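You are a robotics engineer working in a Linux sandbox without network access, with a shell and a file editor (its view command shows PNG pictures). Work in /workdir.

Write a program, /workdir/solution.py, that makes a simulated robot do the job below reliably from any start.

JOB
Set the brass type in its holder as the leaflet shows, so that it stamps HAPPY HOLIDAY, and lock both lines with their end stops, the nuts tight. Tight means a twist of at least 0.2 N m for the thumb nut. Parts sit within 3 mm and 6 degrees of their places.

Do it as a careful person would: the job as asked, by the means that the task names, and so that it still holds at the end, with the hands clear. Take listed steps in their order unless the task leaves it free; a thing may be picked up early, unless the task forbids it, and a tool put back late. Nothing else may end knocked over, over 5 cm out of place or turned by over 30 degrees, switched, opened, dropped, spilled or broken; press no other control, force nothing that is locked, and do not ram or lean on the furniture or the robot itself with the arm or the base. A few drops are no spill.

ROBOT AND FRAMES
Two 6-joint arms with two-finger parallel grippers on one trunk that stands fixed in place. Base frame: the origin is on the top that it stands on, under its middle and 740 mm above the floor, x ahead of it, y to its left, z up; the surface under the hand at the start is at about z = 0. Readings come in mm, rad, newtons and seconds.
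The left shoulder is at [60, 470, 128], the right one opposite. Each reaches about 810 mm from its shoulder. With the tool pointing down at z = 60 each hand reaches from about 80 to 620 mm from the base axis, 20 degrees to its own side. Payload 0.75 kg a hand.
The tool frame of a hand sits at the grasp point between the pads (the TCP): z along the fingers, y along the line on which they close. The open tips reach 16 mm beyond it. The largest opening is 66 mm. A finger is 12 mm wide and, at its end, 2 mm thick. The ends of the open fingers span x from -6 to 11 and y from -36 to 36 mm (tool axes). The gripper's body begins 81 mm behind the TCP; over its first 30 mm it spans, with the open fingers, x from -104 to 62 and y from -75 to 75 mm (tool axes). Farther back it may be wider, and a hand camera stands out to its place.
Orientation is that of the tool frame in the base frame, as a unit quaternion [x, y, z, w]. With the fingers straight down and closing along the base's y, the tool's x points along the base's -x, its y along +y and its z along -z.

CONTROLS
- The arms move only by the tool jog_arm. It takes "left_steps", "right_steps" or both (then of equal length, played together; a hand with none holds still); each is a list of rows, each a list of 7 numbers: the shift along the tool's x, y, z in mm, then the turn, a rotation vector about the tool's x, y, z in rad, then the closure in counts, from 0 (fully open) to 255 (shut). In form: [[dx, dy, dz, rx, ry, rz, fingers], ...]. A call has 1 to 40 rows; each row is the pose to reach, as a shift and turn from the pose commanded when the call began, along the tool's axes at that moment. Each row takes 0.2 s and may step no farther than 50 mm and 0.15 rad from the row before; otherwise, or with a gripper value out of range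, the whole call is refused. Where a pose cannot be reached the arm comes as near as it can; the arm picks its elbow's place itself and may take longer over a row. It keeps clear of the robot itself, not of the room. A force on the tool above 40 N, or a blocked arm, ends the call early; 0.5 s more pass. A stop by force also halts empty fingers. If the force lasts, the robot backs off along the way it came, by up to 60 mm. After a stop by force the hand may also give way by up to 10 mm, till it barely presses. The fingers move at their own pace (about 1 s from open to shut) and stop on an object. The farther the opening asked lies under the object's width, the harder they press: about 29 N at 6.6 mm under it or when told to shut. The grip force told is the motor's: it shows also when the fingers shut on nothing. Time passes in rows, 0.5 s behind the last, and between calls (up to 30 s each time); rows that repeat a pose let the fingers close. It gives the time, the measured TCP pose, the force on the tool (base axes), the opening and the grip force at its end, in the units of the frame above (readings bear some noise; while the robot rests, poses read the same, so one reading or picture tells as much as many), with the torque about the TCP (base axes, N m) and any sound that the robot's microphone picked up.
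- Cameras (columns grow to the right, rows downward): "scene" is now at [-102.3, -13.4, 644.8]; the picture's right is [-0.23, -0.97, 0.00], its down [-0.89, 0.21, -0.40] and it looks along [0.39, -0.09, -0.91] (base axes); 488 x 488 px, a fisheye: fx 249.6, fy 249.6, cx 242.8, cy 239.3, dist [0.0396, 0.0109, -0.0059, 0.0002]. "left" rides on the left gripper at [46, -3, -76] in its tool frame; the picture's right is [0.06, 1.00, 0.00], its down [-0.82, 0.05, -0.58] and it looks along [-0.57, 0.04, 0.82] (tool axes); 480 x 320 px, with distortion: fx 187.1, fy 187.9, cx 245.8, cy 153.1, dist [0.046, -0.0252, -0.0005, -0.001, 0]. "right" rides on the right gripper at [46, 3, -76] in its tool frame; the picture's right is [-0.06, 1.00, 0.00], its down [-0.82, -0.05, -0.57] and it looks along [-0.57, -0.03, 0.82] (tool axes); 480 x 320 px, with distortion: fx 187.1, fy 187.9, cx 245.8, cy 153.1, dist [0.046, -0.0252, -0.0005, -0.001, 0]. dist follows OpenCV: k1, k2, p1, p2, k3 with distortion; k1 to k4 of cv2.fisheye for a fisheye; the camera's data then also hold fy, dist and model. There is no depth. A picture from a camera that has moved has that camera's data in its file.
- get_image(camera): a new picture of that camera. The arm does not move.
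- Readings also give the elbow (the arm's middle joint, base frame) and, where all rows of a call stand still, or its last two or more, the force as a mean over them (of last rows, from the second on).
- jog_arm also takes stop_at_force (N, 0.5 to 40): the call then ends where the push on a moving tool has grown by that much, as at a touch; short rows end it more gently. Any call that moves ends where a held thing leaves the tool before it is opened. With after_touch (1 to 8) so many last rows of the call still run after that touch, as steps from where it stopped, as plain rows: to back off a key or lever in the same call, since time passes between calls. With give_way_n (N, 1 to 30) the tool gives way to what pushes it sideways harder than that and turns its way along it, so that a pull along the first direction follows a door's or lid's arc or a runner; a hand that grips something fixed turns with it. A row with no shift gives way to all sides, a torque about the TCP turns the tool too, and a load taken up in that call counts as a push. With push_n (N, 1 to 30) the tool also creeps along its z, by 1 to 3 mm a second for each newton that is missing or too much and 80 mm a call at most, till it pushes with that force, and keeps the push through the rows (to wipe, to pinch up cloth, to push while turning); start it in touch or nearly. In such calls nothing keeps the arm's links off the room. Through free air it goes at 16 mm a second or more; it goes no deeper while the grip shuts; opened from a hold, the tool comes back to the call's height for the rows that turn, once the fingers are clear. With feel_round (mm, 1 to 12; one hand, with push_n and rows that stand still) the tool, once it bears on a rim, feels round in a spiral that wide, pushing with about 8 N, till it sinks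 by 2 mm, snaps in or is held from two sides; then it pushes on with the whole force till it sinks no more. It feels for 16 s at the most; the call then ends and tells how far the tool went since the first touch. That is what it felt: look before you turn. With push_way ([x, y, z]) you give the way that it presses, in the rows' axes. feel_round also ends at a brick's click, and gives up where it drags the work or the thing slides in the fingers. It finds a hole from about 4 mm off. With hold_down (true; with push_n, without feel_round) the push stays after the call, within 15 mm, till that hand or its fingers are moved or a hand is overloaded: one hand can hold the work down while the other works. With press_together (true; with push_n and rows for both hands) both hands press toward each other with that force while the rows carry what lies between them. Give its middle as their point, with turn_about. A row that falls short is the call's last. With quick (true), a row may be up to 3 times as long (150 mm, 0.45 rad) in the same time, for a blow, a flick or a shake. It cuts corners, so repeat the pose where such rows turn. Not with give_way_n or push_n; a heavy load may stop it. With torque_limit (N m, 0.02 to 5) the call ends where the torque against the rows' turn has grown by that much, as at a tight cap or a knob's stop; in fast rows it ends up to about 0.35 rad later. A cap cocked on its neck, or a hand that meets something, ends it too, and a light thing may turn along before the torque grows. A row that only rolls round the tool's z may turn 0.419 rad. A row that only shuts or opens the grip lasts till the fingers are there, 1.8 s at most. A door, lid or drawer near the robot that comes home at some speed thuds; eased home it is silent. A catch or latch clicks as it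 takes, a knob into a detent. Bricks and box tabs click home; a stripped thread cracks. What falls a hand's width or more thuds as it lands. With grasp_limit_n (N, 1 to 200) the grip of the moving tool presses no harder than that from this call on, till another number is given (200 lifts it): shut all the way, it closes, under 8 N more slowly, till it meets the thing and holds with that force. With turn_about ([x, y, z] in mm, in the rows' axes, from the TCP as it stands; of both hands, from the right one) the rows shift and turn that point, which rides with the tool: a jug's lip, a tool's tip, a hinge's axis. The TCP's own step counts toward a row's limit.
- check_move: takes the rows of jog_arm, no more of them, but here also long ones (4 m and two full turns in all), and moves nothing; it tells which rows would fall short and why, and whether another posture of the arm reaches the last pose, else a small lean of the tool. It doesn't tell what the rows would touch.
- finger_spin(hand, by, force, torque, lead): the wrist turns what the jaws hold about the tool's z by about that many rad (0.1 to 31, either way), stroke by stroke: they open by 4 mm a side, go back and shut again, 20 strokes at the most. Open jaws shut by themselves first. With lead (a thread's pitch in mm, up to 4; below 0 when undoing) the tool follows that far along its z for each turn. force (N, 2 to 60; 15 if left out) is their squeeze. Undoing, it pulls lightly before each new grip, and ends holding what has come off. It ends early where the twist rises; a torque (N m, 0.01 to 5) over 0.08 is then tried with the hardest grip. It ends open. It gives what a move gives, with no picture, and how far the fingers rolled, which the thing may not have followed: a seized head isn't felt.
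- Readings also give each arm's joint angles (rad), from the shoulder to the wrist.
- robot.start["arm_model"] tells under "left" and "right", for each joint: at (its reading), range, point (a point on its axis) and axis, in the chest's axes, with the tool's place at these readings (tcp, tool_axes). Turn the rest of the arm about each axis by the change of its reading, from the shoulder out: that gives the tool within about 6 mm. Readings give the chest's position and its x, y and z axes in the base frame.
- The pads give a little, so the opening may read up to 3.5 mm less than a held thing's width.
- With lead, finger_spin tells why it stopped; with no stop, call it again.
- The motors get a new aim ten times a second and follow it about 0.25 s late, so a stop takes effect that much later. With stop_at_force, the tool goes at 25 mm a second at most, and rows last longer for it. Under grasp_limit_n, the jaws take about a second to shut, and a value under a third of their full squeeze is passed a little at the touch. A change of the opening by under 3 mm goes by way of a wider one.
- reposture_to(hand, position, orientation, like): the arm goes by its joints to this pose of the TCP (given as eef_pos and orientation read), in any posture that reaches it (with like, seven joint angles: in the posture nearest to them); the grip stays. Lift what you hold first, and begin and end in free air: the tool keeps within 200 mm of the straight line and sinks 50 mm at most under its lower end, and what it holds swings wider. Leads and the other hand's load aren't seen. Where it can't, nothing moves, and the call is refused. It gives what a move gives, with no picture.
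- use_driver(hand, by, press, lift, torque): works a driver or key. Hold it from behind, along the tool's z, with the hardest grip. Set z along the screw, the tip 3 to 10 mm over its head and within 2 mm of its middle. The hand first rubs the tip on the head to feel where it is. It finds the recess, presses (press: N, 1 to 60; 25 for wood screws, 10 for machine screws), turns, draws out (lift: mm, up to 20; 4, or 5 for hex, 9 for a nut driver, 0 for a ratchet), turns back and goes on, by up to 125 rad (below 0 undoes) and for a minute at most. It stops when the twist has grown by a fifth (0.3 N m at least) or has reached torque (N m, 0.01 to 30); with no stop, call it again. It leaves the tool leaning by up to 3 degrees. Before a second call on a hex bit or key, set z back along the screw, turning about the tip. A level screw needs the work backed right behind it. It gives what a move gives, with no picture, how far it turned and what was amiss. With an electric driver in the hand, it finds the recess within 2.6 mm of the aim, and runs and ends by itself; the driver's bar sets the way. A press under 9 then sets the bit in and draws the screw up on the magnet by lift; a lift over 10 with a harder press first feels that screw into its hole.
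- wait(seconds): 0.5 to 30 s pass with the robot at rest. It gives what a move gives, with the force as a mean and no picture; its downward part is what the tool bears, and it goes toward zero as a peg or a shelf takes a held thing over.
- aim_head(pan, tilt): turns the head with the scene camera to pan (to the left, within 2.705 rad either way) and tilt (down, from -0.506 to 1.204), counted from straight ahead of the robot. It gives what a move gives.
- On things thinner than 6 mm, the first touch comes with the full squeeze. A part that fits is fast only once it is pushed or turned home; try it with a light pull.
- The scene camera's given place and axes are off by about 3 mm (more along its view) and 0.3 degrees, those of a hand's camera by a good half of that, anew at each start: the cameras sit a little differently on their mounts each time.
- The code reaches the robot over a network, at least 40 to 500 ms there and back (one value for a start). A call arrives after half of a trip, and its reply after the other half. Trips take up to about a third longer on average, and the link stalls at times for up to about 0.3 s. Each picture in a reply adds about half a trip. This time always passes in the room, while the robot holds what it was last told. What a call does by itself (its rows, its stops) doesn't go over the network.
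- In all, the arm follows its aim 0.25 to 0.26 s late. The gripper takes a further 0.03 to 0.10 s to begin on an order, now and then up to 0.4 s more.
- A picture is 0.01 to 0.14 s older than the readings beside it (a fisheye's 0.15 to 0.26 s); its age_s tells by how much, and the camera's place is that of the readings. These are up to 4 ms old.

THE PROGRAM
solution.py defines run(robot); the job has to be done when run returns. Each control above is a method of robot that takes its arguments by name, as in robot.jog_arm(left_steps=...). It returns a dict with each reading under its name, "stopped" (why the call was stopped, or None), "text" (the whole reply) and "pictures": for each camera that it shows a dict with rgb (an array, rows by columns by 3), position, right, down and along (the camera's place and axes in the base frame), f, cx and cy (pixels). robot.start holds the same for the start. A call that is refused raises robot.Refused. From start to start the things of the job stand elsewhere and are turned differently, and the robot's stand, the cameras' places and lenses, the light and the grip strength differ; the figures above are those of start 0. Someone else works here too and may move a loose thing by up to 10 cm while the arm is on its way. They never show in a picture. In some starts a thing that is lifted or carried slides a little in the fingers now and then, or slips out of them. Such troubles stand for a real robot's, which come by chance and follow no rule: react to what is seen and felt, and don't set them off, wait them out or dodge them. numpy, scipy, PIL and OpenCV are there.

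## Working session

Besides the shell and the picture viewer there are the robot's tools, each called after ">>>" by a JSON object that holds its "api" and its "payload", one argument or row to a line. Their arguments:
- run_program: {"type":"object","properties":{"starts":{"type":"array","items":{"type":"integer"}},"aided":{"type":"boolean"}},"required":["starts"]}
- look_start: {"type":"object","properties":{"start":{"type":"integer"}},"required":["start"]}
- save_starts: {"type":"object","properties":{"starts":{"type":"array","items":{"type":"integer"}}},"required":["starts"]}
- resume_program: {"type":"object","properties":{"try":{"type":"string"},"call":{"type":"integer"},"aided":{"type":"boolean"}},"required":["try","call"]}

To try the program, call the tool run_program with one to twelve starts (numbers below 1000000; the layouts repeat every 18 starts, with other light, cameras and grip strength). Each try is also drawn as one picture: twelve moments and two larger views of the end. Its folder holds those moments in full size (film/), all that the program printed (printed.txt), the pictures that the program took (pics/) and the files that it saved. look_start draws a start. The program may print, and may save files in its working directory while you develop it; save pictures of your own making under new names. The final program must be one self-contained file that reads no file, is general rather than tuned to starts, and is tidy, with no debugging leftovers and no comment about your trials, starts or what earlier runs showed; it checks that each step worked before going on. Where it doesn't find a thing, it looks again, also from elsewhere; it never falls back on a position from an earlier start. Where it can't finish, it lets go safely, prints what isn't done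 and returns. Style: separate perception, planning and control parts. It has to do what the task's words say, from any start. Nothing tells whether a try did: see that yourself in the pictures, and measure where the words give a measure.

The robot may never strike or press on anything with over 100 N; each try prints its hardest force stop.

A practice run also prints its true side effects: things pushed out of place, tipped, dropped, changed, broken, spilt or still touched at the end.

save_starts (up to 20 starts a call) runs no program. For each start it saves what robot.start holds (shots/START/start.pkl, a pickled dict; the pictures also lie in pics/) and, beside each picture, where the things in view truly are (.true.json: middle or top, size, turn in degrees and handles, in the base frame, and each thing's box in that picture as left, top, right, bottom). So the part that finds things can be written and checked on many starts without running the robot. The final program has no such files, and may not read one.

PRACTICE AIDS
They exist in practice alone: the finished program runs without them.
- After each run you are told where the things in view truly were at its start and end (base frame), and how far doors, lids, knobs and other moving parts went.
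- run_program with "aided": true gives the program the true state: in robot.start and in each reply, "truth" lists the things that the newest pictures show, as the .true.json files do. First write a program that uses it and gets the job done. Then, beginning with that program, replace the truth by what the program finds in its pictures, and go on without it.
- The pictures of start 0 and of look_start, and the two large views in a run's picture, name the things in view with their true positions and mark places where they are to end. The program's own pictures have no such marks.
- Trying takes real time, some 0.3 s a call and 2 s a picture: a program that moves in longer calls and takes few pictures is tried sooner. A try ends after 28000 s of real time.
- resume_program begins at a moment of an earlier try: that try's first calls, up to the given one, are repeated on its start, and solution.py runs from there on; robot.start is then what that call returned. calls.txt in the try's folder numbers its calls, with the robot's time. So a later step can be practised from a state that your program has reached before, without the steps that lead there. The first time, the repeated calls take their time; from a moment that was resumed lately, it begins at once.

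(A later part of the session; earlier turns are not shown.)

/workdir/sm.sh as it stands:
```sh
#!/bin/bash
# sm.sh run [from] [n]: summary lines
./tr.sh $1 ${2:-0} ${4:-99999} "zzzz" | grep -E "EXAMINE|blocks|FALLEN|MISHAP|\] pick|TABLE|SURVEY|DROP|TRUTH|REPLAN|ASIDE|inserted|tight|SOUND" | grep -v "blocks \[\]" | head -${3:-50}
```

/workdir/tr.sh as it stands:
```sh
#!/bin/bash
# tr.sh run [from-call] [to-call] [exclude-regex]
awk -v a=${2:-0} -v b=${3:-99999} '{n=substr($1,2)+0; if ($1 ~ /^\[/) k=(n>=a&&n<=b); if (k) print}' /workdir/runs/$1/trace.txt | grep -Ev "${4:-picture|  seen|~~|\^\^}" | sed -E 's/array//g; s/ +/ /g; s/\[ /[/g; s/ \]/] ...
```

```bash
cd /workdir && echo 82; ./tr.sh 025_start82 552 800 "~~|\^\^|go z|settle|blocks \[\]" | sed -E 's/ words .*//' | cut -c1-200 | grep -A2 -E "TABLE|picture (left|right) \[(3[6-9]|4[0-9])[0-9]\.[0-9]* (1[0-9]|2[0-4])[0-9]\." | head -40; echo 84;  W=230 ./sm.sh 025_start84 330 12;  W=230 ./sm.sh 025_start84 1050 22
```

```text
82
[552 1566s] TABLE parts LnNYYOsDI*sHnA unexplained [('block', ([242., -92.]))]
[552 1566s] TRUTH [('p', [418.0, 176.0, 15.0], 79, 90.0)]
[556 1576s] picture right [241.6 -91.8 92.1] yaw -120
--
[568 1633s] picture left [438.9 201. 83.2] yaw 60
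[568 1633s] mark nut 0.26 None
[568 1633s] seen EL parts 16 unexpl 0
--
[795 2344s] TABLE parts LnNYYOsDI*sHnAn unexplained []
[795 2344s] TRUTH [('p', [418.0, 176.0, 15.0], 79, 90.0)]
[797 2353s] picture right [378.2 -56.7 97.7] yaw 120
84
[331 1096s] pick left block lying [346. 41.8 31.5] yaw -144 way 0 0 0 gap 6 ROUGH 0 tips 19 cost 1.2 relay [240. -60. 16.5] yaw -60
[352 1155s] MISHAP no way to bring P to its place
[358 1188s] TABLE parts EHYNYnDLnI*OPss unexplained [('block', ([244., -56.])), ('block', ([224., -16.]))]
[358 1188s] TRUTH [('a', [240.0, -58.0, 9.0], 90, 92.0), ('p', [221.0, -19.0, 8.0], 90, 135.0)]
[389 1298s] pick left P standing [526.5 305.1 23.] yaw -170 way 0 0 1 gap 7 cost 0.0 final
[400 1329s] DROP P holder [418.24 163.66]
[402 1334s] MISHAP test slip
[408 1348s] TABLE parts EHYNYnDLnI*Oss unexplained [('block', ([244., -56.])), ('block', ([224., -16.])), ('block', ([426., 168.]))]
[408 1348s] TRUTH [('a', [240.0, -58.0, 9.0], 90, 92.0), ('p', [221.0, -19.0, 8.0], 90, 135.0)]
[443 1475s] pick left P standing [416.1 164.8 35.4] yaw -36 way 0 0 0 gap 6 ROUGH 0 tips 23 cost 1.2 relay [140. 80. 23.] yaw -90
[465 1523s] pick left P standing [140.3 81.4 23.] yaw -90 way 0 0 1 gap 7 cost 0.0 final
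[487 1568s] inserted 0.33757617090888203
[1056 3368s] FALLEN none
[1056 3368s] EXAMINE [345.46 381.55 28. -1.5]
[1066 3398s] blocks [('block', '[275.9 342.5 15.] yaw -4', ([37., 24.])), ('block', '[292.7 313.8 15.] yaw 79', ([41., 16.]))]
[1083 3456s] blocks [('block', '[291.6 284.4 20.] yaw 47', ([24., 9.])), ('block', '[274.9 338. 20.] yaw 9', ([17., 8.])), ('block', '[272.6 350.1 20.] yaw 45', ([17., 13.])), ('block', '[338. 354. 20.] yaw 78', ([23., 15.])), ('b
[1094 3505s] FALLEN none
[1094 3505s] EXAMINE [292.74 313.76 28. 1.38]
[1098 3519s] blocks [('block', '[279. 344.3 20.] yaw -18', ([33., 23.]))]
[1113 3566s] FALLEN none
[1113 3566s] EXAMINE [275.92 342.51 28. -0.07]
[1127 3624s] blocks [('block', '[626.5 208.5 15.] yaw 90', ([16., 8.]))]
[1132 3640s] EXAMINE [626.5 208.5 23. 1.57]
[1147 3702s] blocks [('block', '[338.4 449.9 15.] yaw -56', ([41., 23.])), ('block', '[304.4 455.1 15.] yaw -86', ([29., 17.]))]
[1164 3758s] blocks [('block', '[341.9 444.1 20.] yaw 72', ([25., 14.])), ('block', '[306.4 454.9 20.] yaw -20', ([26., 25.])), ('block', '[304.5 420.2 20.] yaw 87', ([20., 9.])), ('block', '[343.7 404.7 20.] yaw 90', ([25., 21.])
[1175 3799s] FALLEN none
[1175 3799s] EXAMINE [338.44 449.9 28. -0.97]
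[1179 3810s] blocks [('block', '[303.6 455.2 20.] yaw -60', ([26., 16.])), ('block', '[301.7 421.6 20.] yaw 63', ([15., 9.])), ('block', '[339.9 447.3 20.] yaw -79', ([29., 17.]))]
[1194 3860s] FALLEN none
[1194 3860s] EXAMINE [304.41 455.07 28. -1.5]
[1201 3882s] blocks [('block', '[617.4 71.4 15.] yaw -45', ([15., 12.]))]
[1210 3928s] blocks [('block', '[659.6 87.1 15.] yaw 8', ([33., 19.])), ('block', '[662.1 39.7 15.] yaw -17', ([20., 11.]))]
[1210 3928s] FALLEN none
[1210 3928s] EXAMINE [617.38 71.38 23. -0.79]
```

```bash
cd /workdir && W=230 ./sm.sh 025_start84 850 22; cat pm.py; ls runs/025_start82/pic_56*.pkl runs/025_start82/pic_55*.pkl; grep -n "DROP" runs/025_start82/trace.txt;  grep -n "blocks \[(" runs/025_start82/trace.txt | cut -c1-200
```

```text
[875 2709s] TABLE parts EYNYnDLnI*Oss unexplained [('block', ([244., -56.])), ('block', ([258., 242.]))]
[875 2709s] TRUTH [('a', [240.0, -58.0, 9.0], 90, 92.0), ('h', [255.0, 240.0, 9.0], 90, -152.0)]
[897 2782s] EXAMINE [258. 242. 23. 0.]
[905 2821s] blocks [('block', '[238.9 -57.1 15.] yaw -60', ([24., 24.]))]
[931 2916s] FALLEN 5 [238.8 -56.9 16.7] yaw -60 [20.7 21.6 16.7] [0.56 1.13 1.07 1.02]
[931 2916s] EXAMINE [238.77 -56.94 23. 0.]
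[936 2930s] pick right block lying [238.8 -56.9 16.7] yaw -60 way 0 36 0 gap 7 cost 3.0 relay [207.3 -112.7 14.1] yaw 120
[965 3000s] TABLE parts EYNYnDLnI*OssnA unexplained []
[965 3000s] TRUTH [('h', [255.0, 240.0, 9.0], 90, -152.0)]
[971 3023s] blocks [('block', '[288.1 284.3 15.] yaw 40', ([22., 11.]))]
[979 3058s] blocks [('block', '[290.9 281.1 20.] yaw 82', ([19., 13.])), ('block', '[295. 313.6 20.] yaw 77', ([28., 15.])), ('block', '[285.1 339.9 20.] yaw 36', ([37., 19.]))]
[989 3104s] FALLEN none
[989 3104s] EXAMINE [288.1 284.27 28. 0.7]
[993 3123s] blocks [('block', '[343.7 336.1 15.] yaw 86', ([34., 14.])), ('block', '[345.5 381.5 15.] yaw -86', ([37., 21.])), ('block', '[288.5 342.3 15.] yaw 48', ([21., 12.]))]
[1013 3200s] blocks [('block', '[344.5 337.9 20.] yaw 0', ([15., 14.])), ('block', '[348.9 375.1 20.] yaw 27', ([17., 15.])), ('block', '[292.4 344.8 20.] yaw 45', ([23., 17.])), ('block', '[341.1 393.7 20.] yaw -74', ([22., 12.])
[1024 3247s] FALLEN none
[1024 3247s] EXAMINE [343.73 336.13 28. 1.5]
[1027 3258s] blocks [('block', '[292.7 343.3 20.] yaw 44', ([32., 24.])), ('block', '[294.3 310.7 20.] yaw 81', ([40., 21.])), ('block', '[339.5 359.5 20.] yaw 90', ([25., 10.])), ('block', '[341.2 325.6 20.] yaw -77', ([15., 10.]
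[1040 3303s] FALLEN none
[1040 3303s] EXAMINE [288.49 342.26 28. 0.83]
[1044 3315s] blocks [('block', '[344.8 341. 20.] yaw -19', ([18., 11.])), ('block', '[342.9 439.9 20.] yaw -68', ([33., 18.])), ('block', '[293. 351.1 20.] yaw 48', ([31., 17.])), ('block', '[306.7 443.5 20.] yaw 0', ([19., 16.]))
[1056 3368s] FALLEN none
import sys,cv2,numpy as np,pics
# pm.py out cols scale run:call ...   (nearest earlier-or-equal picture)
out,cols,sc=sys.argv[1],int(sys.argv[2]),float(sys.argv[3]); ims=[]
for a in sys.argv[4:]:
    r,c=a.split(':'); b,s=r.split('_'); fs=pics.files(f'{b}_start{s}'); c=max(k for k in fs if k<=int(c))
    im=cv2.imread(fs[c]); im=im[:240,60:420] if im.shape[0]==320 else cv2.resize(im[130:290,120:360],(360,240))
    im=(255*(im/255.)**0.75).astype(np.uint8)
    im=cv2.resize(im,None,fx=sc,fy=sc,interpolation=cv2.INTER_CUBIC); cv2.putText(im,f'{s}:{c}',(5,20),0,.6,(0,0,255),2); ims.append(im)
while len(ims)%cols: ims.append(ims[0]*0)
cv2.imwrite(out,np.vstack([np.hstack(ims[i:i+cols]) for i in range(0,len(ims),cols)]))
runs/025_start82/pic_556.pkl
runs/025_start82/pic_562.pkl
runs/025_start82/pic_565.pkl
runs/025_start82/pic_568.pkl
115:[152 464s] DROP A part [ 172.9  -112.86]
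163:[217 607s] DROP P holder [366.75  89.97]
234:[303 896s] DROP P edge [380.76 137.75]
189:[247 711s]   blocks [('block', '[380.2 106.6  25.2] yaw 49', array([24., 23.]))]
193:[251 730s]   blocks [('block', '[381.3 107.8  30. ] yaw 45', array([20., 20.]))]
283:[371 1109s]   blocks [('block', '[200.1 -42.1  15. ] yaw -59', array([24., 23.])), ('block', '[ 143.2 -101.4   15. ] yaw 23', array([20., 12.]))]
351:[472 1366s]   blocks [('block', '[ 143.4 -111.7   15. ] yaw 79', array([24., 24.]))]
```

```bash
cd /workdir && W=260 ./tr.sh 025_start89 185 250 "picture|  seen|~~|\^\^" | head -60; tail -25 runs/025_start89/calls.txt | cut -c1-200
```

```text
[188 572s] TABLE parts ELPNYAAYOnnD*PIs unexplained [('stop', ([374., 67.]))]
[188 572s] TRUTH [('stop', [369.0, 67.0, 23.0], 90, -157.0)]
[190 581s] mark stop-set 0.65 (([-3.15, 0.06]), '-0.9')
[191 581s] pick left stop standing [371.3 65.3 25.] yaw 24 way 0 0 0 gap 6 ROUGH 0 tips 19 cost 2.3 relay [240. 40. 10.] yaw -60
[193 591s] mark stop-set 0.54 (([7.64, 2.31]), '1.4')
[193 591s] REPLAN
[194 591s] pick left stop standing [377.4 70.4 25.] yaw 25 way 0 0 0 gap 6 ROUGH 0 tips 19 cost 2.3 relay [240. 40. 10.] yaw -60
[196 595s] mark stop-set 0.51 None
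[196 595s] REPLAN
[198 600s] mark stop-set 0.48 None
[198 600s] blocks [('stop', '[370.1 65. 30.] yaw 23', ([74., 13.]))]
[202 620s] mark stop-set 0.69 None
[204 626s] mark stop-set 0.58 (([-9.2 , -7.38]), '0.3')
[209 650s] mark stop-set 0.64 None
[211 660s] mark stop-set 0.63 (([0.12, 13.48]), '-2.6')
[211 660s] FALLEN 5 [370.4 64.8 29.9] yaw 26 [71.2 16.5 14.9] [0.05 0.05 0.06 0.07]
[211 660s] EXAMINE [377.39 70.41 25. 0.44]
[212 660s] pick left stop standing [372.8 67.4 17.5] yaw 24 way 180 0 25 gap 6 ROUGH 0 tips 13 cost 4.1 relay [240. 40. 10.] yaw 120
[214 669s] mark stop-set 0.54 (([6.16, 1.71]), '-5.6')
[216 674s] go z 39.5 miss [0.74 1.57 0.54] [-0.18 -0.16 0.24] F [-4.5, 5.1, -1.6] op 32.9
[217 676s] settle [1.57 -0.74 0.54] -> [-0.98 -0.12 0.54] [0.02 0.51 0.18] n 1
[218 678s] go z 28.9 miss [1.47 0.81 0.59] [-0.2 0.06 -0.03] F [-4.7, 4.3, -1.9] op 32.9
[221 684s] settle [0.8 -1.48 0.59] -> [0.05 -0.2 0.58] [0.21 0.27 -0.08] n 3
[222 690s] held opening 23.7 hold-plan [-0.08 0. -0.98] [-0. -0.23 0.]
[224 691s] REPLY jog_arm stopped in row 2 (left hand): the force on the tool passed its limit at 40 N (the readings are from after the stop); the commanded pose is now the measured one | stops so far: 1, the hardest at 40 N / stopped in row 2 (left hand): the 
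[224 691s] MISHAP the left arm stopped: stopped in row 2 (left hand): the force on the tool passed its limit at 40 N (the readings are from after the stop); the commanded pose is now the measured one
[224 691s] === checkpoint afresh
[224 691s] ASIDE
[225 692s] REPLY jog_arm stopped in row 4 (left hand): the force on the tool passed its limit at 58 N (the readings are from after the stop); the commanded pose is now the measured one | stops so far: 2, the hardest at 58 N / stopped in row 4 (left hand): the 
[225 692s] MISHAP the left arm stopped: stopped in row 4 (left hand): the force on the tool passed its limit at 58 N (the readings are from after the stop); the commanded pose is now the measured one
[225 692s] === checkpoint afresh
[225 692s] ASIDE
[226 694s] REPLY jog_arm stopped in row 4 (left hand): the force on the tool passed its limit at 57 N (the readings are from after the stop); the commanded pose is now the measured one | stops so far: 3, the hardest at 58 N / stopped in row 4 (left hand): the 
[226 694s] MISHAP the left arm stopped: stopped in row 4 (left hand): the force on the tool passed its limit at 57 N (the readings are from after the stop); the commanded pose is now the measured one
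[226 694s] === checkpoint afresh
[226 694s] ASIDE
[227 695s] REPLY jog_arm stopped in row 4 (left hand): the force on the tool passed its limit at 55 N (the readings are from after the stop); the commanded pose is now the measured one | stops so far: 4, the hardest at 58 N / stopped in row 4 (left hand): the 
[227 695s] MISHAP the left arm stopped: stopped in row 4 (left hand): the force on the tool passed its limit at 55 N (the readings are from after the stop); the commanded pose is now the measured one
[227 695s] === checkpoint afresh
[227 695s] ASIDE
[228 696s] REPLY jog_arm stopped in row 4 (left hand): the force on the tool passed its limit at 55 N (the readings are from after the stop); the commanded pose is now the measured one | stops so far: 5, the hardest at 58 N / stopped in row 4 (left hand): the 
[228 696s] MISHAP the left arm stopped: stopped in row 4 (left hand): the force on the tool passed its limit at 55 N (the readings are from after the stop); the commanded pose is now the measured one
[228 696s] === checkpoint finish
[228 696s] ASIDE
[229 698s] REPLY jog_arm stopped in row 4 (left hand): the force on the tool passed its limit at 55 N (the readings are from after the stop); the commanded pose is now the measured one | stops so far: 6, the hardest at 58 N / stopped in row 4 (left hand): the 
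[229 698s] MISHAP the left arm stopped: stopped in row 4 (left hand): the force on the tool passed its limit at 55 N (the readings are from after the stop); the commanded pose is now the measured one
[229 698s] ASIDE
[230 699s] REPLY jog_arm stopped in row 4 (left hand): the force on the tool passed its limit at 55 N (the readings are from after the stop); the commanded pose is now the measured one | stops so far: 7, the hardest at 58 N / stopped in row 4 (left hand): the 
[230 699s] MISHAP the left arm stopped: stopped in row 4 (left hand): the force on the tool passed its limit at 55 N (the readings are from after the stop); the commanded pose is now the measured one
[230 699s] ASIDE
[231 700s] REPLY jog_arm stopped in row 4 (left hand): the force on the tool passed its limit at 55 N (the readings are from after the stop); the commanded pose is now the measured one | stops so far: 8, the hardest at 58 N / stopped in row 4 (left hand): the 
[231 700s] MISHAP the left arm stopped: stopped in row 4 (left hand): the force on the tool passed its limit at 55 N (the readings are from after the stop); the commanded pose is now the measured one
[231 700s] ASIDE
[232 702s] REPLY jog_arm stopped in row 4 (left hand): the force on the tool passed its limit at 54 N (the readings are from after the stop); the commanded pose is now the measured one | stops so far: 9, the hardest at 58 N / stopped in row 4 (left hand): the 
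[232 702s] MISHAP the left arm stopped: stopped in row 4 (left hand): the force on the tool passed its limit at 54 N (the readings are from after the stop); the commanded pose is now the measured one
[232 702s] ASIDE
[233 703s] REPLY jog_arm stopped in row 4 (left hand): the force on the tool passed its limit at 46 N (the readings are from after the stop); the commanded pose is now the measured one | stops so far: 10, the hardest at 58 N / stopped in row 4 (left hand): the
[233 703s] MISHAP the left arm stopped: stopped in row 4 (left hand): the force on the tool passed its limit at 46 N (the readings are from after the stop); the commanded pose is now the measured one
[233 703s] ASIDE
[234 704s] REPLY jog_arm stopped in row 4 (left hand): the force on the tool passed its limit at 54 N (the readings are from after the stop); the commanded pose is now the measured one | stops so far: 11, the hardest at 58 N / stopped in row 4 (left hand): the
226 693.5 s jog_arm
227 694.8 s jog_arm
228 696.1 s jog_arm
229 697.5 s jog_arm
230 698.9 s jog_arm
231 700.2 s jog_arm
232 701.6 s jog_arm
233 702.9 s jog_arm
234 704.2 s jog_arm
235 705.6 s jog_arm
236 708.6 s jog_arm
237 709.5 s reposture_to
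238 709.8 s check_move
239 715.5 s jog_arm
240 715.7 s get_image
241 719.2 s jog_arm
242 721.5 s jog_arm
243 723.0 s jog_arm
244 724.5 s jog_arm
245 727.8 s jog_arm
246 729.3 s jog_arm
247 729.5 s get_image
248 730.3 s check_move
249 739.0 s jog_arm
250 740.3 s jog_arm
```

```bash
cd /workdir && cat src/6_arm.py; sed -n 318,372p src/7_job.py
```

```text
# =============================================================================
# Control: one arm
# =============================================================================

MOST_LEAD = 5.0  # how much nearer to the arm's base than the hand its command may lie


class Mishap(Exception):
    """A step did not work."""


class Arm:
    """Takes a hand to true poses, making up for the arm's reading errors, sag and friction."""

    def __init__(self, robot, side, atlas):
        self.robot, self.side, self.atlas = robot, side, atlas
        self.chain = atlas.chains[side]
        self.closure = 0
        self.joints = self.opening = self.time = self.command = None
        self.command_known = False
        self._note(robot.start)
        self.lose_command()

    def _note(self, reply):
        joints = np.array(reply[f"{self.side}_joint angles"])[Chain.JOINTS] * self.chain.signs
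        rest = reply[f"{self.side}_eef_pos"] - self.chain.pose(joints)[:3, 3]
        self.joints = joints + np.linalg.pinv(self.chain.jacobian(joints)[:3]) @ rest
        self.opening, self.time = reply[f"{self.side}_opening"], reply["time_s"]

    @property
    def pose(self):
        return self.chain.pose(self.joints + self.atlas.offsets(self.side))

    @property
    def wrist_roll(self):
        return self.joints[5] + self.atlas.offsets(self.side)[5]

    def _aim(self, joints, way=np.zeros(6, int)):
        """The command that takes each joint to a reading from below (1) or above (-1)."""
        reach = apart(self.chain.links(joints)[1][3], self.chain.shoulder)
        forward = np.radians([0.25, -0.12, 0.3, 0.42, 0.4, 0.28])
        backward = np.radians([-0.25, -0.004 * reach, -1.1, -0.42, -0.55, -0.28])
        lead = (forward + backward) / 2 + 0.45 * way * (forward - backward)
        return joints + lead

    def lose_command(self):
        """After a call that ended by itself, the command can only be guessed."""
        self.command, self.command_known = self.chain.pose(self._aim(self.joints)), False

    def pin_command(self):
        """Sets a guessed command anew where the hand is. This needs free air."""
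        if self.command_known:
            return
        aim = self._aim(self.joints)
        pose = self.chain.pose(aim)
        try:
            self._note(self.robot.reposture_to(
                hand=self.side, position=pose[:3, 3].tolist(),
                orientation=Rotation.from_matrix(pose[:3, :3]).as_quat().tolist(),
                like=np.insert(aim * self.chain.signs, 2, 0).tolist()))
        except self.robot.Refused:
            return
        self.command, self.command_known = pose, True

    def _rows(self, commands):
        steps = [inverse(self.command) @ pose for pose in commands]
        return [[*step[:3, 3].tolist(), *turn_vector(step[:3, :3]).tolist(), self.closure]
                for step in steps]

    def can_follow(self, *paths):
        """Asks the robot whether it gets along paths that pass its body without meeting itself."""
        poses = [pose for path in paths for pose in path[::-(len(path) // 18 + 1)][::-1]]
        if all(pose[2, 3] > 200 or min(apart(pose[:3, 3], body) for body in
                                       ((0, 0), self.chain.shoulder)) > 260 for pose in poses):
            return True
        offsets = self.atlas.offsets(self.side)
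        poses = [frame(rot("z", from_arm_base(pose[:3, 3])[1]) @ (-MOST_LEAD, 0, 0)) @ pose
                 if pose[2, 3] < 200 and from_arm_base(pose[:3, 3])[0] < 260 else pose
                 for pose in poses]
        rows = self._rows([self.chain.pose(self.chain.joints(pose) - offsets) for pose in poses])
        last = np.zeros(3)
        for row in rows:
            turn = np.array(row[3:6])
            other_way_round = turn * (1 - 2 * np.pi / max(np.linalg.norm(turn), 1e-9))
            last = min(turn, other_way_round, key=lambda turn: np.linalg.norm(turn - last))
            row[3:6] = last.tolist()
        rows = list(itertools.takewhile(lambda row: np.linalg.norm(row[3:6]) < 5.3, rows))
        return "fall short" not in self.robot.check_move(**{f"{self.side}_steps": rows})["text"]

    def _play(self, commands):
        while commands:
            rows = list(itertools.takewhile(lambda row: np.linalg.norm(row[3:6]) < 2.6,
                                            self._rows(commands[:40])))
            reply = self.robot.jog_arm(**{f"{self.side}_steps": rows})
            self._note(reply)
            if reply["stopped"] or "approached as far as" in reply["text"]:
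                self.lose_command()
                raise Mishap(f"the {self.side} arm stopped: {reply['stopped'] or 'out of reach'}")
            self.command, commands = commands[len(rows) - 1], commands[len(rows):]

    def _drive(self, postures, extra_lead=np.zeros((3, 6))):
        """Goes through postures, and ends in ever shorter steps so as not to overshoot."""
        steps = np.diff([self.joints, *postures], axis=0)
        ways = np.sign(steps).astype(int) * (np.abs(steps) > 3e-4)
        aims = [self._aim(joints, way) + extra_lead[way, np.arange(6)]
                for joints, way in zip(postures, ways)]
        halvings = int(np.clip(np.log2(np.abs(steps[-1]).max() / 8e-4 + 1), 1, 5))
        aims[-1:-1] = [aims[-1] - steps[-1] / 2 ** count for count in range(1, halvings + 1)]
        aims += [aims[-1], self._aim(postures[-1])]
        commands = [self.command]
        for aim in aims:
            commands += straight(commands[-1], self.chain.pose(aim), 45)
        self._play(commands[1:])
        return ways[-1]

    def follow(self, path):
        offsets = self.atlas.offsets(self.side)
        self._drive([self.chain.joints(pose) - offsets for pose in path])

    def go(self, goal, step=12.0):
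        self.follow(straight(self.pose, goal, step))

    def miss(self, goal, point=PINCH):
        """How far a point of the tool is from where a goal has it."""
        return carry(goal, point) - carry(self.pose, point)

    def settle(self, goal, point=PINCH, tolerance=0.35):
        """Brings a point of the tool to its place. Small errors are left to shoulder and wrist."""
        extra_lead = np.zeros((3, 6))
        for _ in range(6):
            miss, twist = self.miss(goal, point), turn_vector(goal[:3, :3] @ self.pose[:3, :3].T)
            if (np.hypot(*miss[:2]) < tolerance and abs(miss[2]) < tolerance + 0.5
                    and abs(twist[2]) < 0.015 and np.hypot(*twist[:2]) < 0.025):
                return
            before = self.joints
            true_joints = before + self.atlas.offsets(self.side)
            change = self.chain.joints(goal) - true_joints
            if np.linalg.norm(miss) < 3 and np.hypot(*twist[:2]) < 0.02:
                slopes = self.chain.jacobian(true_joints, point)[[0, 1, 2, 5]]
                change = np.zeros(6)
                if abs(miss[2]) > tolerance + 0.3:
                    change[1] = miss[2] / slopes[2, 1]
                rest = np.r_[miss, twist[2]] - slopes @ change
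                change[3:] = np.linalg.solve(slopes[[0, 1, 3], 3:], rest[[0, 1, 3]])
            way = self._drive([before + change], extra_lead=extra_lead)
            short = np.clip(before + change - self.joints, -0.004, 0.004) * np.abs(way)
            extra_lead[way, np.arange(6)] += 0.6 * short

    def rise(self):
        """Goes straight up to where the hand may travel."""
        if self.pose[2, 3] < TRAVEL_HEIGHT - 5:
            self.go(aloft(self.pose))
        self.pin_command()

    def relax(self):
        """Takes the strain out of the arm where it stands."""
        self._drive([self.joints])

    def is_held_down(self):
        """Tries with a light pull whether what the hand grips is fast."""
        pulled = raised(self.pose, 6)
        self.go(pulled, 3)
        is_short = self.miss(pulled)[2] > 3
        self.relax()
        return is_short

    def set_fingers(self, opening):
        closure = round(255 * (1 - np.clip(opening / WIDE_OPEN, 0, 1)))
        if closure != self.closure:
            self.closure = closure
            self._play([self.command] * 2)

    def roll(self, angle, step=0.4, **limit):
        """Rolls the hand about its axis. Gives the twist that it meets, or None if stopped."""
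        count = int(abs(angle) / step) + 1
        rows = [[0, 0, 0, 0, 0, float(angle * min(row / count, 1)), self.closure]
                for row in range(1, count + 3)]
        reply = self.robot.jog_arm(**{f"{self.side}_steps": rows}, **limit)
        self._note(reply)
        if reply["stopped"]:
            self.lose_command()
            return None
        self.command = self.command @ level(0, 0, 0, angle)
        return -np.dot(reply[f"{self.side}_ft_torque"], self.pose[:3, 2])

    def picture(self):
        data = self.robot.get_image(camera=self.side)["pictures"][self.side]
        picture = HandPicture(data, self.side, self.chain, self.opening)
        self.joints = picture.joints
        self.atlas.correct(picture)
        return picture
        if height is None:
            return False
        home = frame((5, 0, height + 0.3)) @ slot.place
        arm.go(tool_pose(self.atlas.holder.pose @ home, grasp), 2)
        self.let_go(4)
        return True

    def set_stop(self, slot):
        if self.insert(slot.place, STUD_TOP - PLATE_TOP + 3.5, AROUND_STUD) is None:
            return False
        self.let_go(4)
        return True

    def set_nut(self, slot, goal):
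        """Puts a nut on its stud and screws it down. One that slides right down is upside down."""
        arm, side = self.arm, self.load.side
        place = slot.place @ level(0, 0, 0, yaw_of(goal) - self.atlas.holder.state[3])
        last = self.planner.stroke(side, self.planner.on_nut(side, slot))[1]

        def takes_thread(height):
            arm.roll(last - arm.wrist_roll)
            if arm.is_held_down():
                return True
            if height < 0:
                self.turn_nut_over(slot)
                raise Mishap("the nut was upside down")
            return False

        if self.insert(raised(place, NUT_TRAVEL - 1.5), 6.0, AROUND_STUD, takes_thread) is None:
            return False
        self.load = None
        self.screw_down(side, slot)
        return True

    def go_on_with_nut(self, slot):
        """Tightens a nut that is on its stud already. Gives the side that did it."""
        side = min(SIDES, key=lambda side: self.planner.strain(
            side, self.planner.on_nut(side, slot)))
        self.scout.travel(side, aloft(self.planner.on_nut(side, slot)))
        self.screw_down(side, slot)
        return side

    def screw_down(self, side, slot):
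        """Runs a nut down its stud, stroke by stroke, and tightens it."""
        arm, tool = self.scout.arms[side], self.planner.on_nut(side, slot)
        first, last = self.planner.stroke(side, tool)

        def grip(roll):
            arm.roll(roll - arm.wrist_roll)
            turned = tool @ level(0, 0, 0, roll - arm.chain.joints(tool)[5])
            arm.go(turned, 6)
            arm.settle(turned, (0, 0, PINCH[2]), 1.2)
            arm.set_fingers(0)
            if abs(arm.opening - SIZE["nut"][0]) > 4:
                raise Mishap("the nut is not between the fingers")
```

View /workdir/runs/025_start89/film.png

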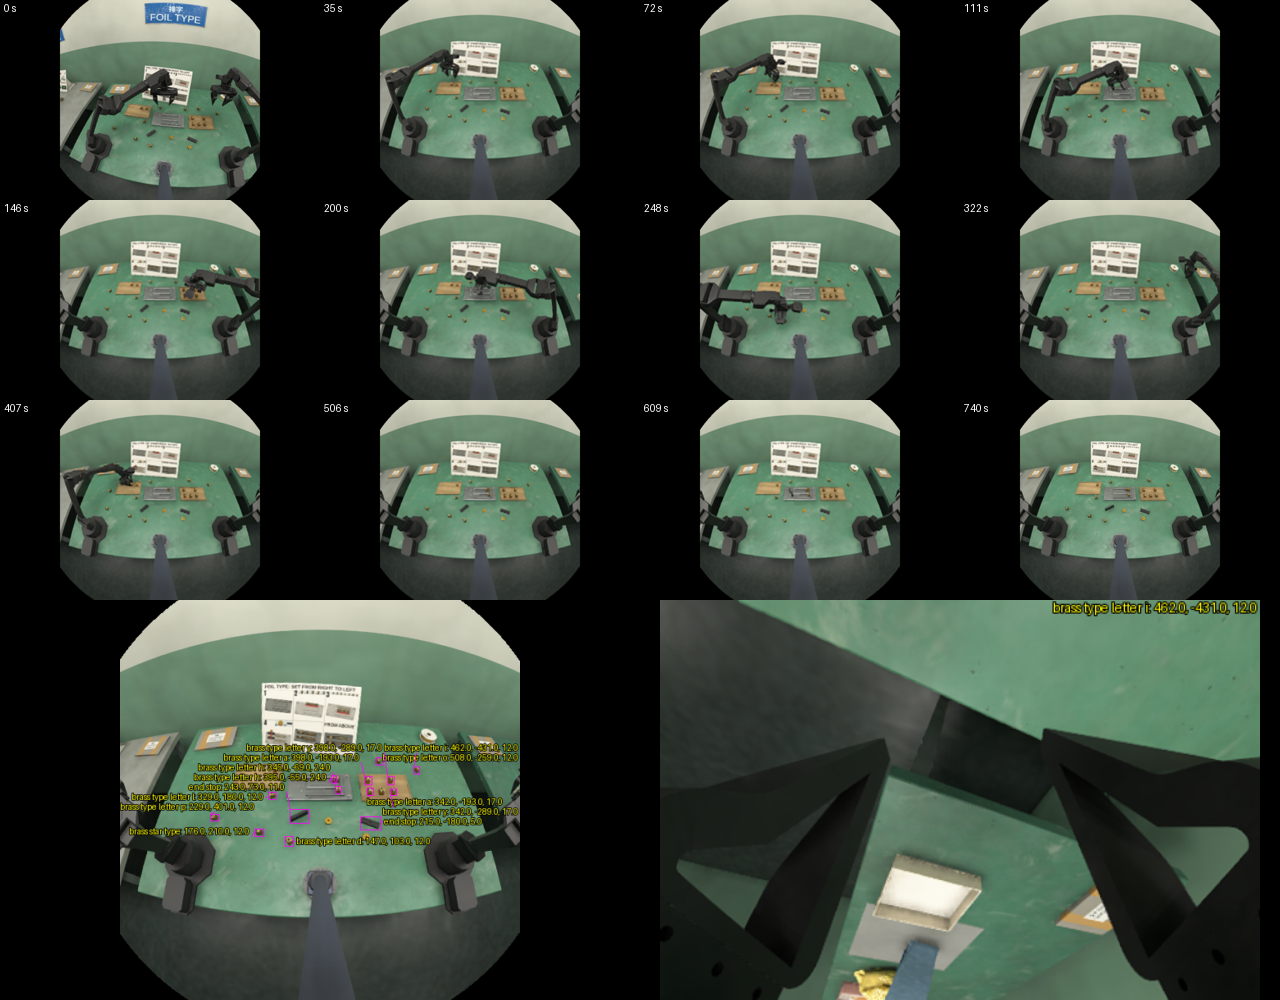

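```bash
cd /workdir && echo 85; W=200 ./sm.sh 025_start85 190 22; echo 86; W=200 ./sm.sh 025_start86 330 36
```

```text
85
[190 545s] TABLE parts PPLDANOYAYnn*EIs unexplained [('stop', ([337., 74.]))]
[190 545s] TRUTH []
[193 555s] pick left stop standing [327.3 74.1 25.] yaw -76 way 0 0 0 gap 6 ROUGH 0 tips 19 cost 2.3 relay [180. 80. 10.] yaw -60
[220 618s] pick left stop standing [181.6 81.4 10.] yaw -60 way 0 0 0 gap 7 cost 0.0 final
[233 652s] DROP stop holder [287.33 25.77]
[235 656s] MISHAP test slip
[242 671s] TABLE parts PPLDANOYAYnn*EIs unexplained [('stop', ([308., 10.]))]
[242 671s] TRUTH []
[246 682s] pick left stop standing [301.3 13.4 25.] yaw 23 way 180 0 25 gap 2 ROUGH 0 tips 22 cost 8.2 relay [180. 80. 10.] yaw 120
[248 692s] REPLAN
[249 692s] pick left stop standing [309.3 14.6 25.] yaw 21 way 180 0 0 gap 6 ROUGH 0 tips 19 cost 2.3 relay [180. 80. 10.] yaw 120
[251 697s] REPLAN
[253 702s] blocks [('stop', '[302.6 14.8 30.] yaw 69', ([66., 63.]))]
[268 772s] FALLEN 5 [303.3 9. 25.4] yaw -153 [74.9 20.9 10.4] [nan 0.14 nan -0.04]
[268 772s] MISHAP no way to bring stop to its place
[274 791s] TABLE parts PPLDANOYAYnn*EIss unexplained []
[274 791s] TRUTH []
[275 791s] pick left stop standing [297.6 25.5 25.] yaw 14 way 0 0 0 gap 6 ROUGH 0 tips 19 cost 2.3 relay [180. 80. 10.] yaw -60
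[278 803s] REPLAN
[281 820s] blocks [('stop', '[299.9 13.5 30.] yaw 23', ([71., 31.]))]
[296 890s] FALLEN 5 [304.9 11.5 24.7] yaw 26 [76.3 25.3 9.7] [-0.01 -0.03 -0. 0.14]
[296 890s] MISHAP no way to bring stop to its place
86
[336 1131s] FALLEN none
[340 1150s] blocks [('stop', '[303.5 458.4 15.] yaw 0', ([68., 28.]))]
[355 1204s] FALLEN 5 [309.5 458.4 8.6] yaw 4 [82.6 28.5 8.6] [nan 0.13 0.13 0.48]
[355 1204s] MISHAP no way to bring stop to its place
[361 1220s] TABLE parts EPANY*AYLPDnnIOss unexplained []
[361 1220s] TRUTH []
[370 1268s] blocks [('stop', '[304.8 457.2 15.] yaw 2', ([70., 30.]))]
[385 1318s] FALLEN none
[385 1318s] MISHAP no way to bring stop to its place
[391 1335s] TABLE parts EPANY*AYLPDnnIOss unexplained []
[391 1335s] TRUTH []
[398 1379s] blocks [('stop', '[343.6 -38.1 15.] yaw 0', ([70., 36.]))]
[416 1473s] FALLEN 5 [345.3 -42.8 9.2] yaw -1 [70.2 21.9 9.2] [0.13 0.13 0.13 0.47]
[420 1488s] blocks [('stop', '[304. 457.7 15.] yaw 4', ([68., 30.]))]
[435 1540s] FALLEN none
[435 1540s] MISHAP no way to bring stop to its place
[441 1558s] TABLE parts EPANY*AYLPDnnIOss unexplained []
[441 1558s] TRUTH []
[448 1602s] blocks [('stop', '[343.8 -33.4 15.] yaw 0', ([70., 46.]))]
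[466 1695s] FALLEN 5 [344.9 -42.5 10.] yaw 0 [68.9 19.2 10.] [0.13 0.13 0.13 0.19]
[468 1704s] blocks [('stop', '[304.2 457.5 15.] yaw 4', ([68., 29.]))]
[483 1755s] FALLEN none
[483 1755s] MISHAP no way to bring stop to its place
[489 1773s] TABLE parts EPANY*AYLPDnnIOss unexplained []
[489 1773s] TRUTH []
[494 1806s] blocks [('stop', '[354.1 -41.6 15.] yaw 0', ([50., 27.]))]
[505 1862s] FALLEN 5 [344.6 -42.2 9.3] yaw -0 [69.4 21.3 9.3] [0.16 0.14 0.1 0.45]
[507 1872s] blocks [('stop', '[304.2 457.5 15.] yaw 3', ([68., 29.]))]
[522 1922s] FALLEN none
[522 1922s] MISHAP no way to bring stop to its place
[528 1940s] TABLE parts EPANY*AYLPDnnIOss unexplained []
[528 1940s] TRUTH []
[534 1975s] blocks [('stop', '[343.8 -38.2 15.] yaw 0', ([70., 36.]))]
[551 2058s] FALLEN 5 [344.9 -42.7 9.7] yaw 0 [69.4 21.7 9.7] [0.14 0.14 0.13 0.47]
[554 2066s] blocks [('stop', '[304.4 457.5 15.] yaw 3', ([70., 29.]))]
[569 2117s] FALLEN none
```

```bash
cd /workdir && sed -n 1,75p src/1_common.py; sed -n '/^class Picture/,/^class Pattern/p' src/2_pictures.py; sed -n '/^def hand_outline/,/^def [a-z_]*(/p' src/1_common.py; cat pics.py t51.py | head -40
```

```text
"""Sets brass type in its holder to stamp HAPPY HOLIDAY and locks both lines.

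Lengths are in mm, angles in rad, poses are 4 x 4 matrices in the base frame.
"""
import functools
import itertools
from collections import Counter, namedtuple
from dataclasses import dataclass, field

import cv2
import numpy as np
from scipy.optimize import minimize
from scipy.spatial.transform import Rotation

# =============================================================================
# The job and its things
# =============================================================================

# The holder's frame lies on the table, under the middle of the end bar's inner face. Its x
# runs along the channels toward that bar, its y away from the robot. Each line is given, as
# in the leaflet, from the bar on, with the y of its channel.
LINES = (("*HAPPY*", 25.0), ("HOLIDAY", -25.0))
PLATE_SIZE, PLATE_MIDDLE, PLATE_TOP = (242.0, 119.0), -79.0, 12.0
RAIL_LENGTH, RAIL_TOP = 130.0, 18.0
STUD_X, STUD_TOP = -146.4, 30.0
BOLT_X, BOLT_Y = (-188.5, 33.0), 48.5
TRAY_FLOOR, TRAY_RIM = 5.0, 11.0
LEAFLET_WIDTH, LEAFLET_HEIGHT, LEAFLET_LEAN = 420.0, 258.0, np.radians(30)
LEAFLET_TO_WALL = 200.0  # at the least, from its foot
BYSTANDER_HEIGHT = 100.0
NUT_PITCH, NUT_TRAVEL = 1.0, 6.0
TWIST_WANTED, TWIST_ENOUGH = 0.35, 0.26  # N m, with a margin for the wrist's own friction

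# A part's frame lies in the middle of its top, with z up. Parts are set with the holder's axes.
TYPE_WIDTH = {"*": 14, "A": 18, "D": 17, "E": 15, "H": 17, "I": 10, "L": 14, "N": 18, "O": 18,
              "P": 15, "Y": 16}
SIZE = {kind: (width, 22.0, 23.0) for kind, width in TYPE_WIDTH.items()}
SIZE.update(stop=(70.0, 21.0, 10.0), nut=(26.0, 26.0, 12.0), block=(24.0, 24.0, 23.0))
SAME_WHEN_TURNED = {"*", "H", "I", "N", "O", "stop"}
TWINS = {"*", "A", "H", "P", "Y", "stop", "nut"}
GLYPH_RELIEF = 3.0

SIDES = ("left", "right")
FINGERTIP, PINCH = 16.0, np.array([2.5, 0.0, 12.0])

# The head's post and the arms' bases as upright cylinders: x, y, top, radius.
ROBOT_BODY = ([(0, 0, 55, 52), (0, 0, 140, 36), (-15, 0, 700, 24), (-45, 0, 700, 24)]
              + [(x, y, top, radius) for y in (-470, 470)
                 for x, top, radius in ((60, 12, 105), (60, 175, 70), (-40, 80, 60))])


def rough_kind(kind):
    """From afar, type and nuts are all blocks of brass."""
    return "stop" if kind == "stop" else "block"


def rot(axis, angle):
    c, s = np.cos(angle), np.sin(angle)
    return np.array({"x": [[1, 0, 0], [0, c, -s], [0, s, c]],
                     "y": [[c, 0, s], [0, 1, 0], [-s, 0, c]],
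                     "z": [[c, -s, 0], [s, c, 0], [0, 0, 1]]}[axis], float)


def frame(position=(0, 0, 0), rotation=None):
    pose = np.eye(4)
    pose[:3, 3] = position
    if rotation is not None:
        pose[:3, :3] = rotation
    return pose


def level(x, y, z, yaw):
    return frame((x, y, z), rot("z", yaw))


class Picture:
    """A picture with its camera's lens and pose."""

    def __init__(self, data):
        self.pose = picture_pose(data)
        self.focal = np.array([data["f"], data.get("fy", data["f"])])
        self.centre = np.array([data["cx"], data["cy"]])
        self.lens = np.array(data["dist"], float)
        self.fisheye = data["model"] == "fisheye"
        self.rgb = np.asarray(data["rgb"], np.float32) + 4
        red, green, blue = np.moveaxis(self.rgb, -1, 0)
        self.channel = {"light": 0.35 * red + 0.6 * green + 0.05 * blue, "yellow": red - blue,
                        "colour": np.minimum(np.log(green / red), 0.4)}

    def project(self, points):
        x, y, z = np.moveaxis(carry(inverse(self.pose), points), -1, 0)
        if self.fisheye:
            radius = np.hypot(x, y) + 1e-9
            angle = np.arctan2(radius, z)
            scale = angle * np.polyval([*self.lens[3::-1], 1], angle ** 2) / radius
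            return np.stack([x * scale, y * scale], -1) * self.focal + self.centre
        z = np.maximum(z, 0.55 * np.hypot(x, y) + 1e-9)
        x, y = x / z, y / z
        k1, k2, p1, p2, k3 = self.lens
        r2 = x * x + y * y
        scale = 1 + r2 * (k1 + r2 * (k2 + r2 * k3))
        return np.stack([x * scale + 2 * p1 * x * y + p2 * (r2 + 2 * x * x),
                         y * scale + 2 * p2 * x * y + p1 * (r2 + 2 * y * y)],
                        -1) * self.focal + self.centre

    def read(self, image, points):
        return sample(image, self.project(points))


class HandPicture(Picture):
    """A hand camera's picture. Its pose is put right by the Atlas."""

    def __init__(self, data, side, chain, opening):
        super().__init__(data)
        self.side, self.opening, self.mount = side, opening, chain.mount
        self.joints = chain.joints(self.pose @ inverse(chain.mount))

    def range_to(self, point):
        return np.linalg.norm(point - self.pose[:3, 3])

    def shows(self, points):
        """Whether all these points lie in the picture and clear of the fingers."""
        pixels = self.project(points)
        eye = self.mount[:3, 3]
        rays = carry(inverse(self.pose), points) @ self.mount[:3, :3].T
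        past_the_tips = -rays[:, 0] < 0.41 * rays[:, 2]
        to_fingers_back = np.minimum(1, (eye[0] + 8) / np.maximum(-rays[:, 0], 1))
        between = np.abs(eye[1] + rays[:, 1] * to_fingers_back) < self.opening / 2
        return bool(np.all(past_the_tips | between) and np.all(pixels > 1)
                    and np.all(pixels < np.array(self.rgb.shape[1::-1]) - 2))

    def on_plane(self, pixels, height):
        """Where the rays of some pixels meet a level plane; rays that run flat are left out."""
        matrix = np.vstack([np.c_[np.diag(self.focal), self.centre], [0, 0, 1]])
        flat = cv2.undistortPoints(pixels.astype(float)[:, None], matrix, self.lens)[:, 0]
        rays = np.c_[flat, np.ones(len(flat))] @ self.pose[:3, :3].T
        rays = rays[rays[:, 2] < -0.45 * np.linalg.norm(rays, axis=1)]
        return self.pose[:3, 3] + rays * (height - self.pose[2, 3]) / rays[:, 2:]


# =============================================================================
# Perception: flat patterns (glyphs, the holder's words, the holes of stops and nuts)
# =============================================================================

Match = namedtuple("Match", "kind pose score")


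class Pattern:
def hand_outline(opening):
    """Points on the hand in the tool's frame, each with the room that it needs."""
    back, across, outer, sign = np.meshgrid((0, 3, 6, 10, 15, 21, 30, 45, 65), (0, 0.5, 1), (0, 1),
                                            (-1, 1))
    fingers = np.stack([-6 - 0.05 * back + across * (17 + 0.2 * back),
                        sign * (opening / 2 + outer * (3 + 0.42 * back)),
                        FINGERTIP - back, 0.5 + 0.05 * back], -1).reshape(-1, 4)
    body = itertools.product(np.linspace(-104, 62, 7), np.linspace(-75, 75, 7), (-81, -111), [4])
    camera = itertools.product((63,), (-22, 0, 22), (-64, -110), [4])
    wrist = itertools.product((-50, 0, 50), (-40, 0, 40), (-150, -200, -235), [4])
    return np.vstack([fingers, *body, *camera, *wrist])


class Chain:
    """An arm's kinematics: waist, shoulder, elbow, forearm roll, wrist pitch and wrist roll."""

    JOINTS = [0, 1, 3, 4, 5, 6]

    def __init__(self, start, side):
        model = start["arm_model"][side]
        chest = np.round(start["chest position"])
        points = np.array(model["point"])[self.JOINTS] + chest
        tool = frame(model["tcp"] + chest, squared(np.transpose(model["tool_axes"])))
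        roll_sign = np.sign(model["axis"][0][2])
        self.signs = np.array([roll_sign, 1, 1, roll_sign, 1, roll_sign])
        self.limits = np.sort(np.array(model["range"])[self.JOINTS] * self.signs[:, None]).T
        self.shoulder = points[1]
        self.upper = np.linalg.norm(points[2] - points[1])
        self.crank = np.arccos((points[2, 2] - points[1, 2]) / self.upper) - model["at"][1]
        self.fore = np.linalg.norm(points[4] - points[2])
        self.hand = np.linalg.norm(tool[:3, 3] - points[4])
        self.mount = inverse(tool) @ picture_pose(start["pictures"][side])

    def links(self, q):
        """The tool's pose, and a point on each joint's axis with that axis."""
        waist = rot("z", q[0])
        fore = waist @ rot("y", q[1] + q[2])
        rolled = fore @ rot("z", q[3])
        tool = rolled @ rot("y", q[4]) @ rot("z", q[5])
        elbow = self.shoulder + self.upper * waist @ rot("y", q[1] + self.crank)[:, 2]
        wrist = elbow + self.fore * fore[:, 2]
        points = np.array([self.shoulder, self.shoulder, elbow, wrist, wrist, wrist])
        axes = np.array([waist[:, 2], waist[:, 1], waist[:, 1], fore[:, 2], rolled[:, 1],
                         tool[:, 2]])
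        return frame(wrist + self.hand * tool[:, 2], tool), points, axes

    def pose(self, q):
        return self.links(q)[0]

    def jacobian(self, q, point=(0, 0, 0)):
        """How a point of the tool shifts and the tool turns with each joint."""
        tool, points, axes = self.links(q)
        return np.vstack([np.cross(axes, carry(tool, point) - points).T, axes.T])

    def joints(self, pose):
        """The posture with the elbow up that gives a pose; the arm is stretched beyond reach."""
        x, y, z = pose[:3, 3] - self.hand * pose[:3, 2] - self.shoulder
        span = np.sqrt(x * x + y * y + z * z)
        cosine = (span ** 2 - self.upper ** 2 - self.fore ** 2) / (2 * self.upper * self.fore)
        bend = np.arccos(np.clip(cosine, -1, 1))
        lean = np.arccos(z / span) - np.arctan2(self.fore * np.sin(bend),
                                                self.upper + self.fore * np.cos(bend))
        waist = np.arctan2(y, x)
        w = (rot("z", waist) @ rot("y", lean + bend)).T @ pose[:3, :3]
        return np.array([waist, lean - self.crank, bend + self.crank, np.arctan2(w[1, 2], w[0, 2]),
                         np.arccos(np.clip(w[2, 2], -1, 1)), np.arctan2(w[2, 1], -w[2, 0])])

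    def at_ease(self, q, lenient=False):
        """Whether a posture keeps off the joints' limits and off a straight elbow or wrist."""
        spare = 0.04 if lenient else 0.11
        return bool(np.all(q > self.limits[0] + spare) and np.all(q < self.limits[1] - spare)
                    and q[2] > self.crank + 0.13 + 1.8 * spare and q[4] > 0.24 + spare
                    and abs(q[3]) < 1.41 - spare)


def squared(axes):
import glob,os,json,pickle,cv2,numpy as np
def files(run):
    calls=[int(l.split()[0]) for l in open(f'/workdir/runs/{run}/calls.txt') if 'get_image' in l]
    fs=sorted((f for f in glob.glob(f'/workdir/runs/{run}/pics/*.png') if not os.path.basename(f).startswith('000')),key=lambda f:int(os.path.basename(f).split('_')[0]))
    return dict(zip(calls[::-1],fs[::-1]))
def load(run,c):
    """HandPicture with the corrected pose that the run had, and the tool pose."""
    import prog
    f=files(run)[c]; d=json.load(open(f[:-4]+'.json')); d['rgb']=cv2.imread(f)[...,::-1]
    if 'scene' in f: return prog.Picture(d)
    side,op,pose,joints,tool=pickle.load(open(f'/workdir/runs/{run}/pic_{c}.pkl','rb'))
    sp=f'/workdir/runs/{run}/start.pkl'
    st=pickle.load(open(sp if os.path.exists(sp) else open(f'/workdir/runs/{run}/origin.txt').read(),'rb'))
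    p=prog.HandPicture(d,side,prog.Chain(st,side),op); p.pose=pose; p.tool=tool
    return p
import pickle,cv2,numpy as np,glob,sys
from prog import *
np.set_printoptions(suppress=True,precision=2,linewidth=200,floatmode='fixed',sign=' ')
def loadf(f):
    ps,a=pickle.load(open(f,'rb')); out=[]
    for rgb,v in ps:
        p=HandPicture.__new__(HandPicture); vars(p).update(v); p.rgb=np.float32(rgb)+4; r,g,b=np.moveaxis(p.rgb,-1,0); p.channel={'light':.35*r+.6*g+.05*b}; out.append(p)
    return out,a
if __name__=='__main__':
    try: boxes=pickle.load(open('boxes.pkl','rb'))
    except Exception: boxes={}
    for f in sorted(glob.glob('runs/*/fallen_*.pkl')):
        if f not in boxes:
            try:
                ps,a=loadf(f); boxes[f]=fit_box(ps,*a) if a[0]=='block' else None
            except Exception as e: boxes[f]=None
    pickle.dump(boxes,open('boxes.pkl','wb')); print(len(boxes),sum(b is not None for b in boxes.values()))
```

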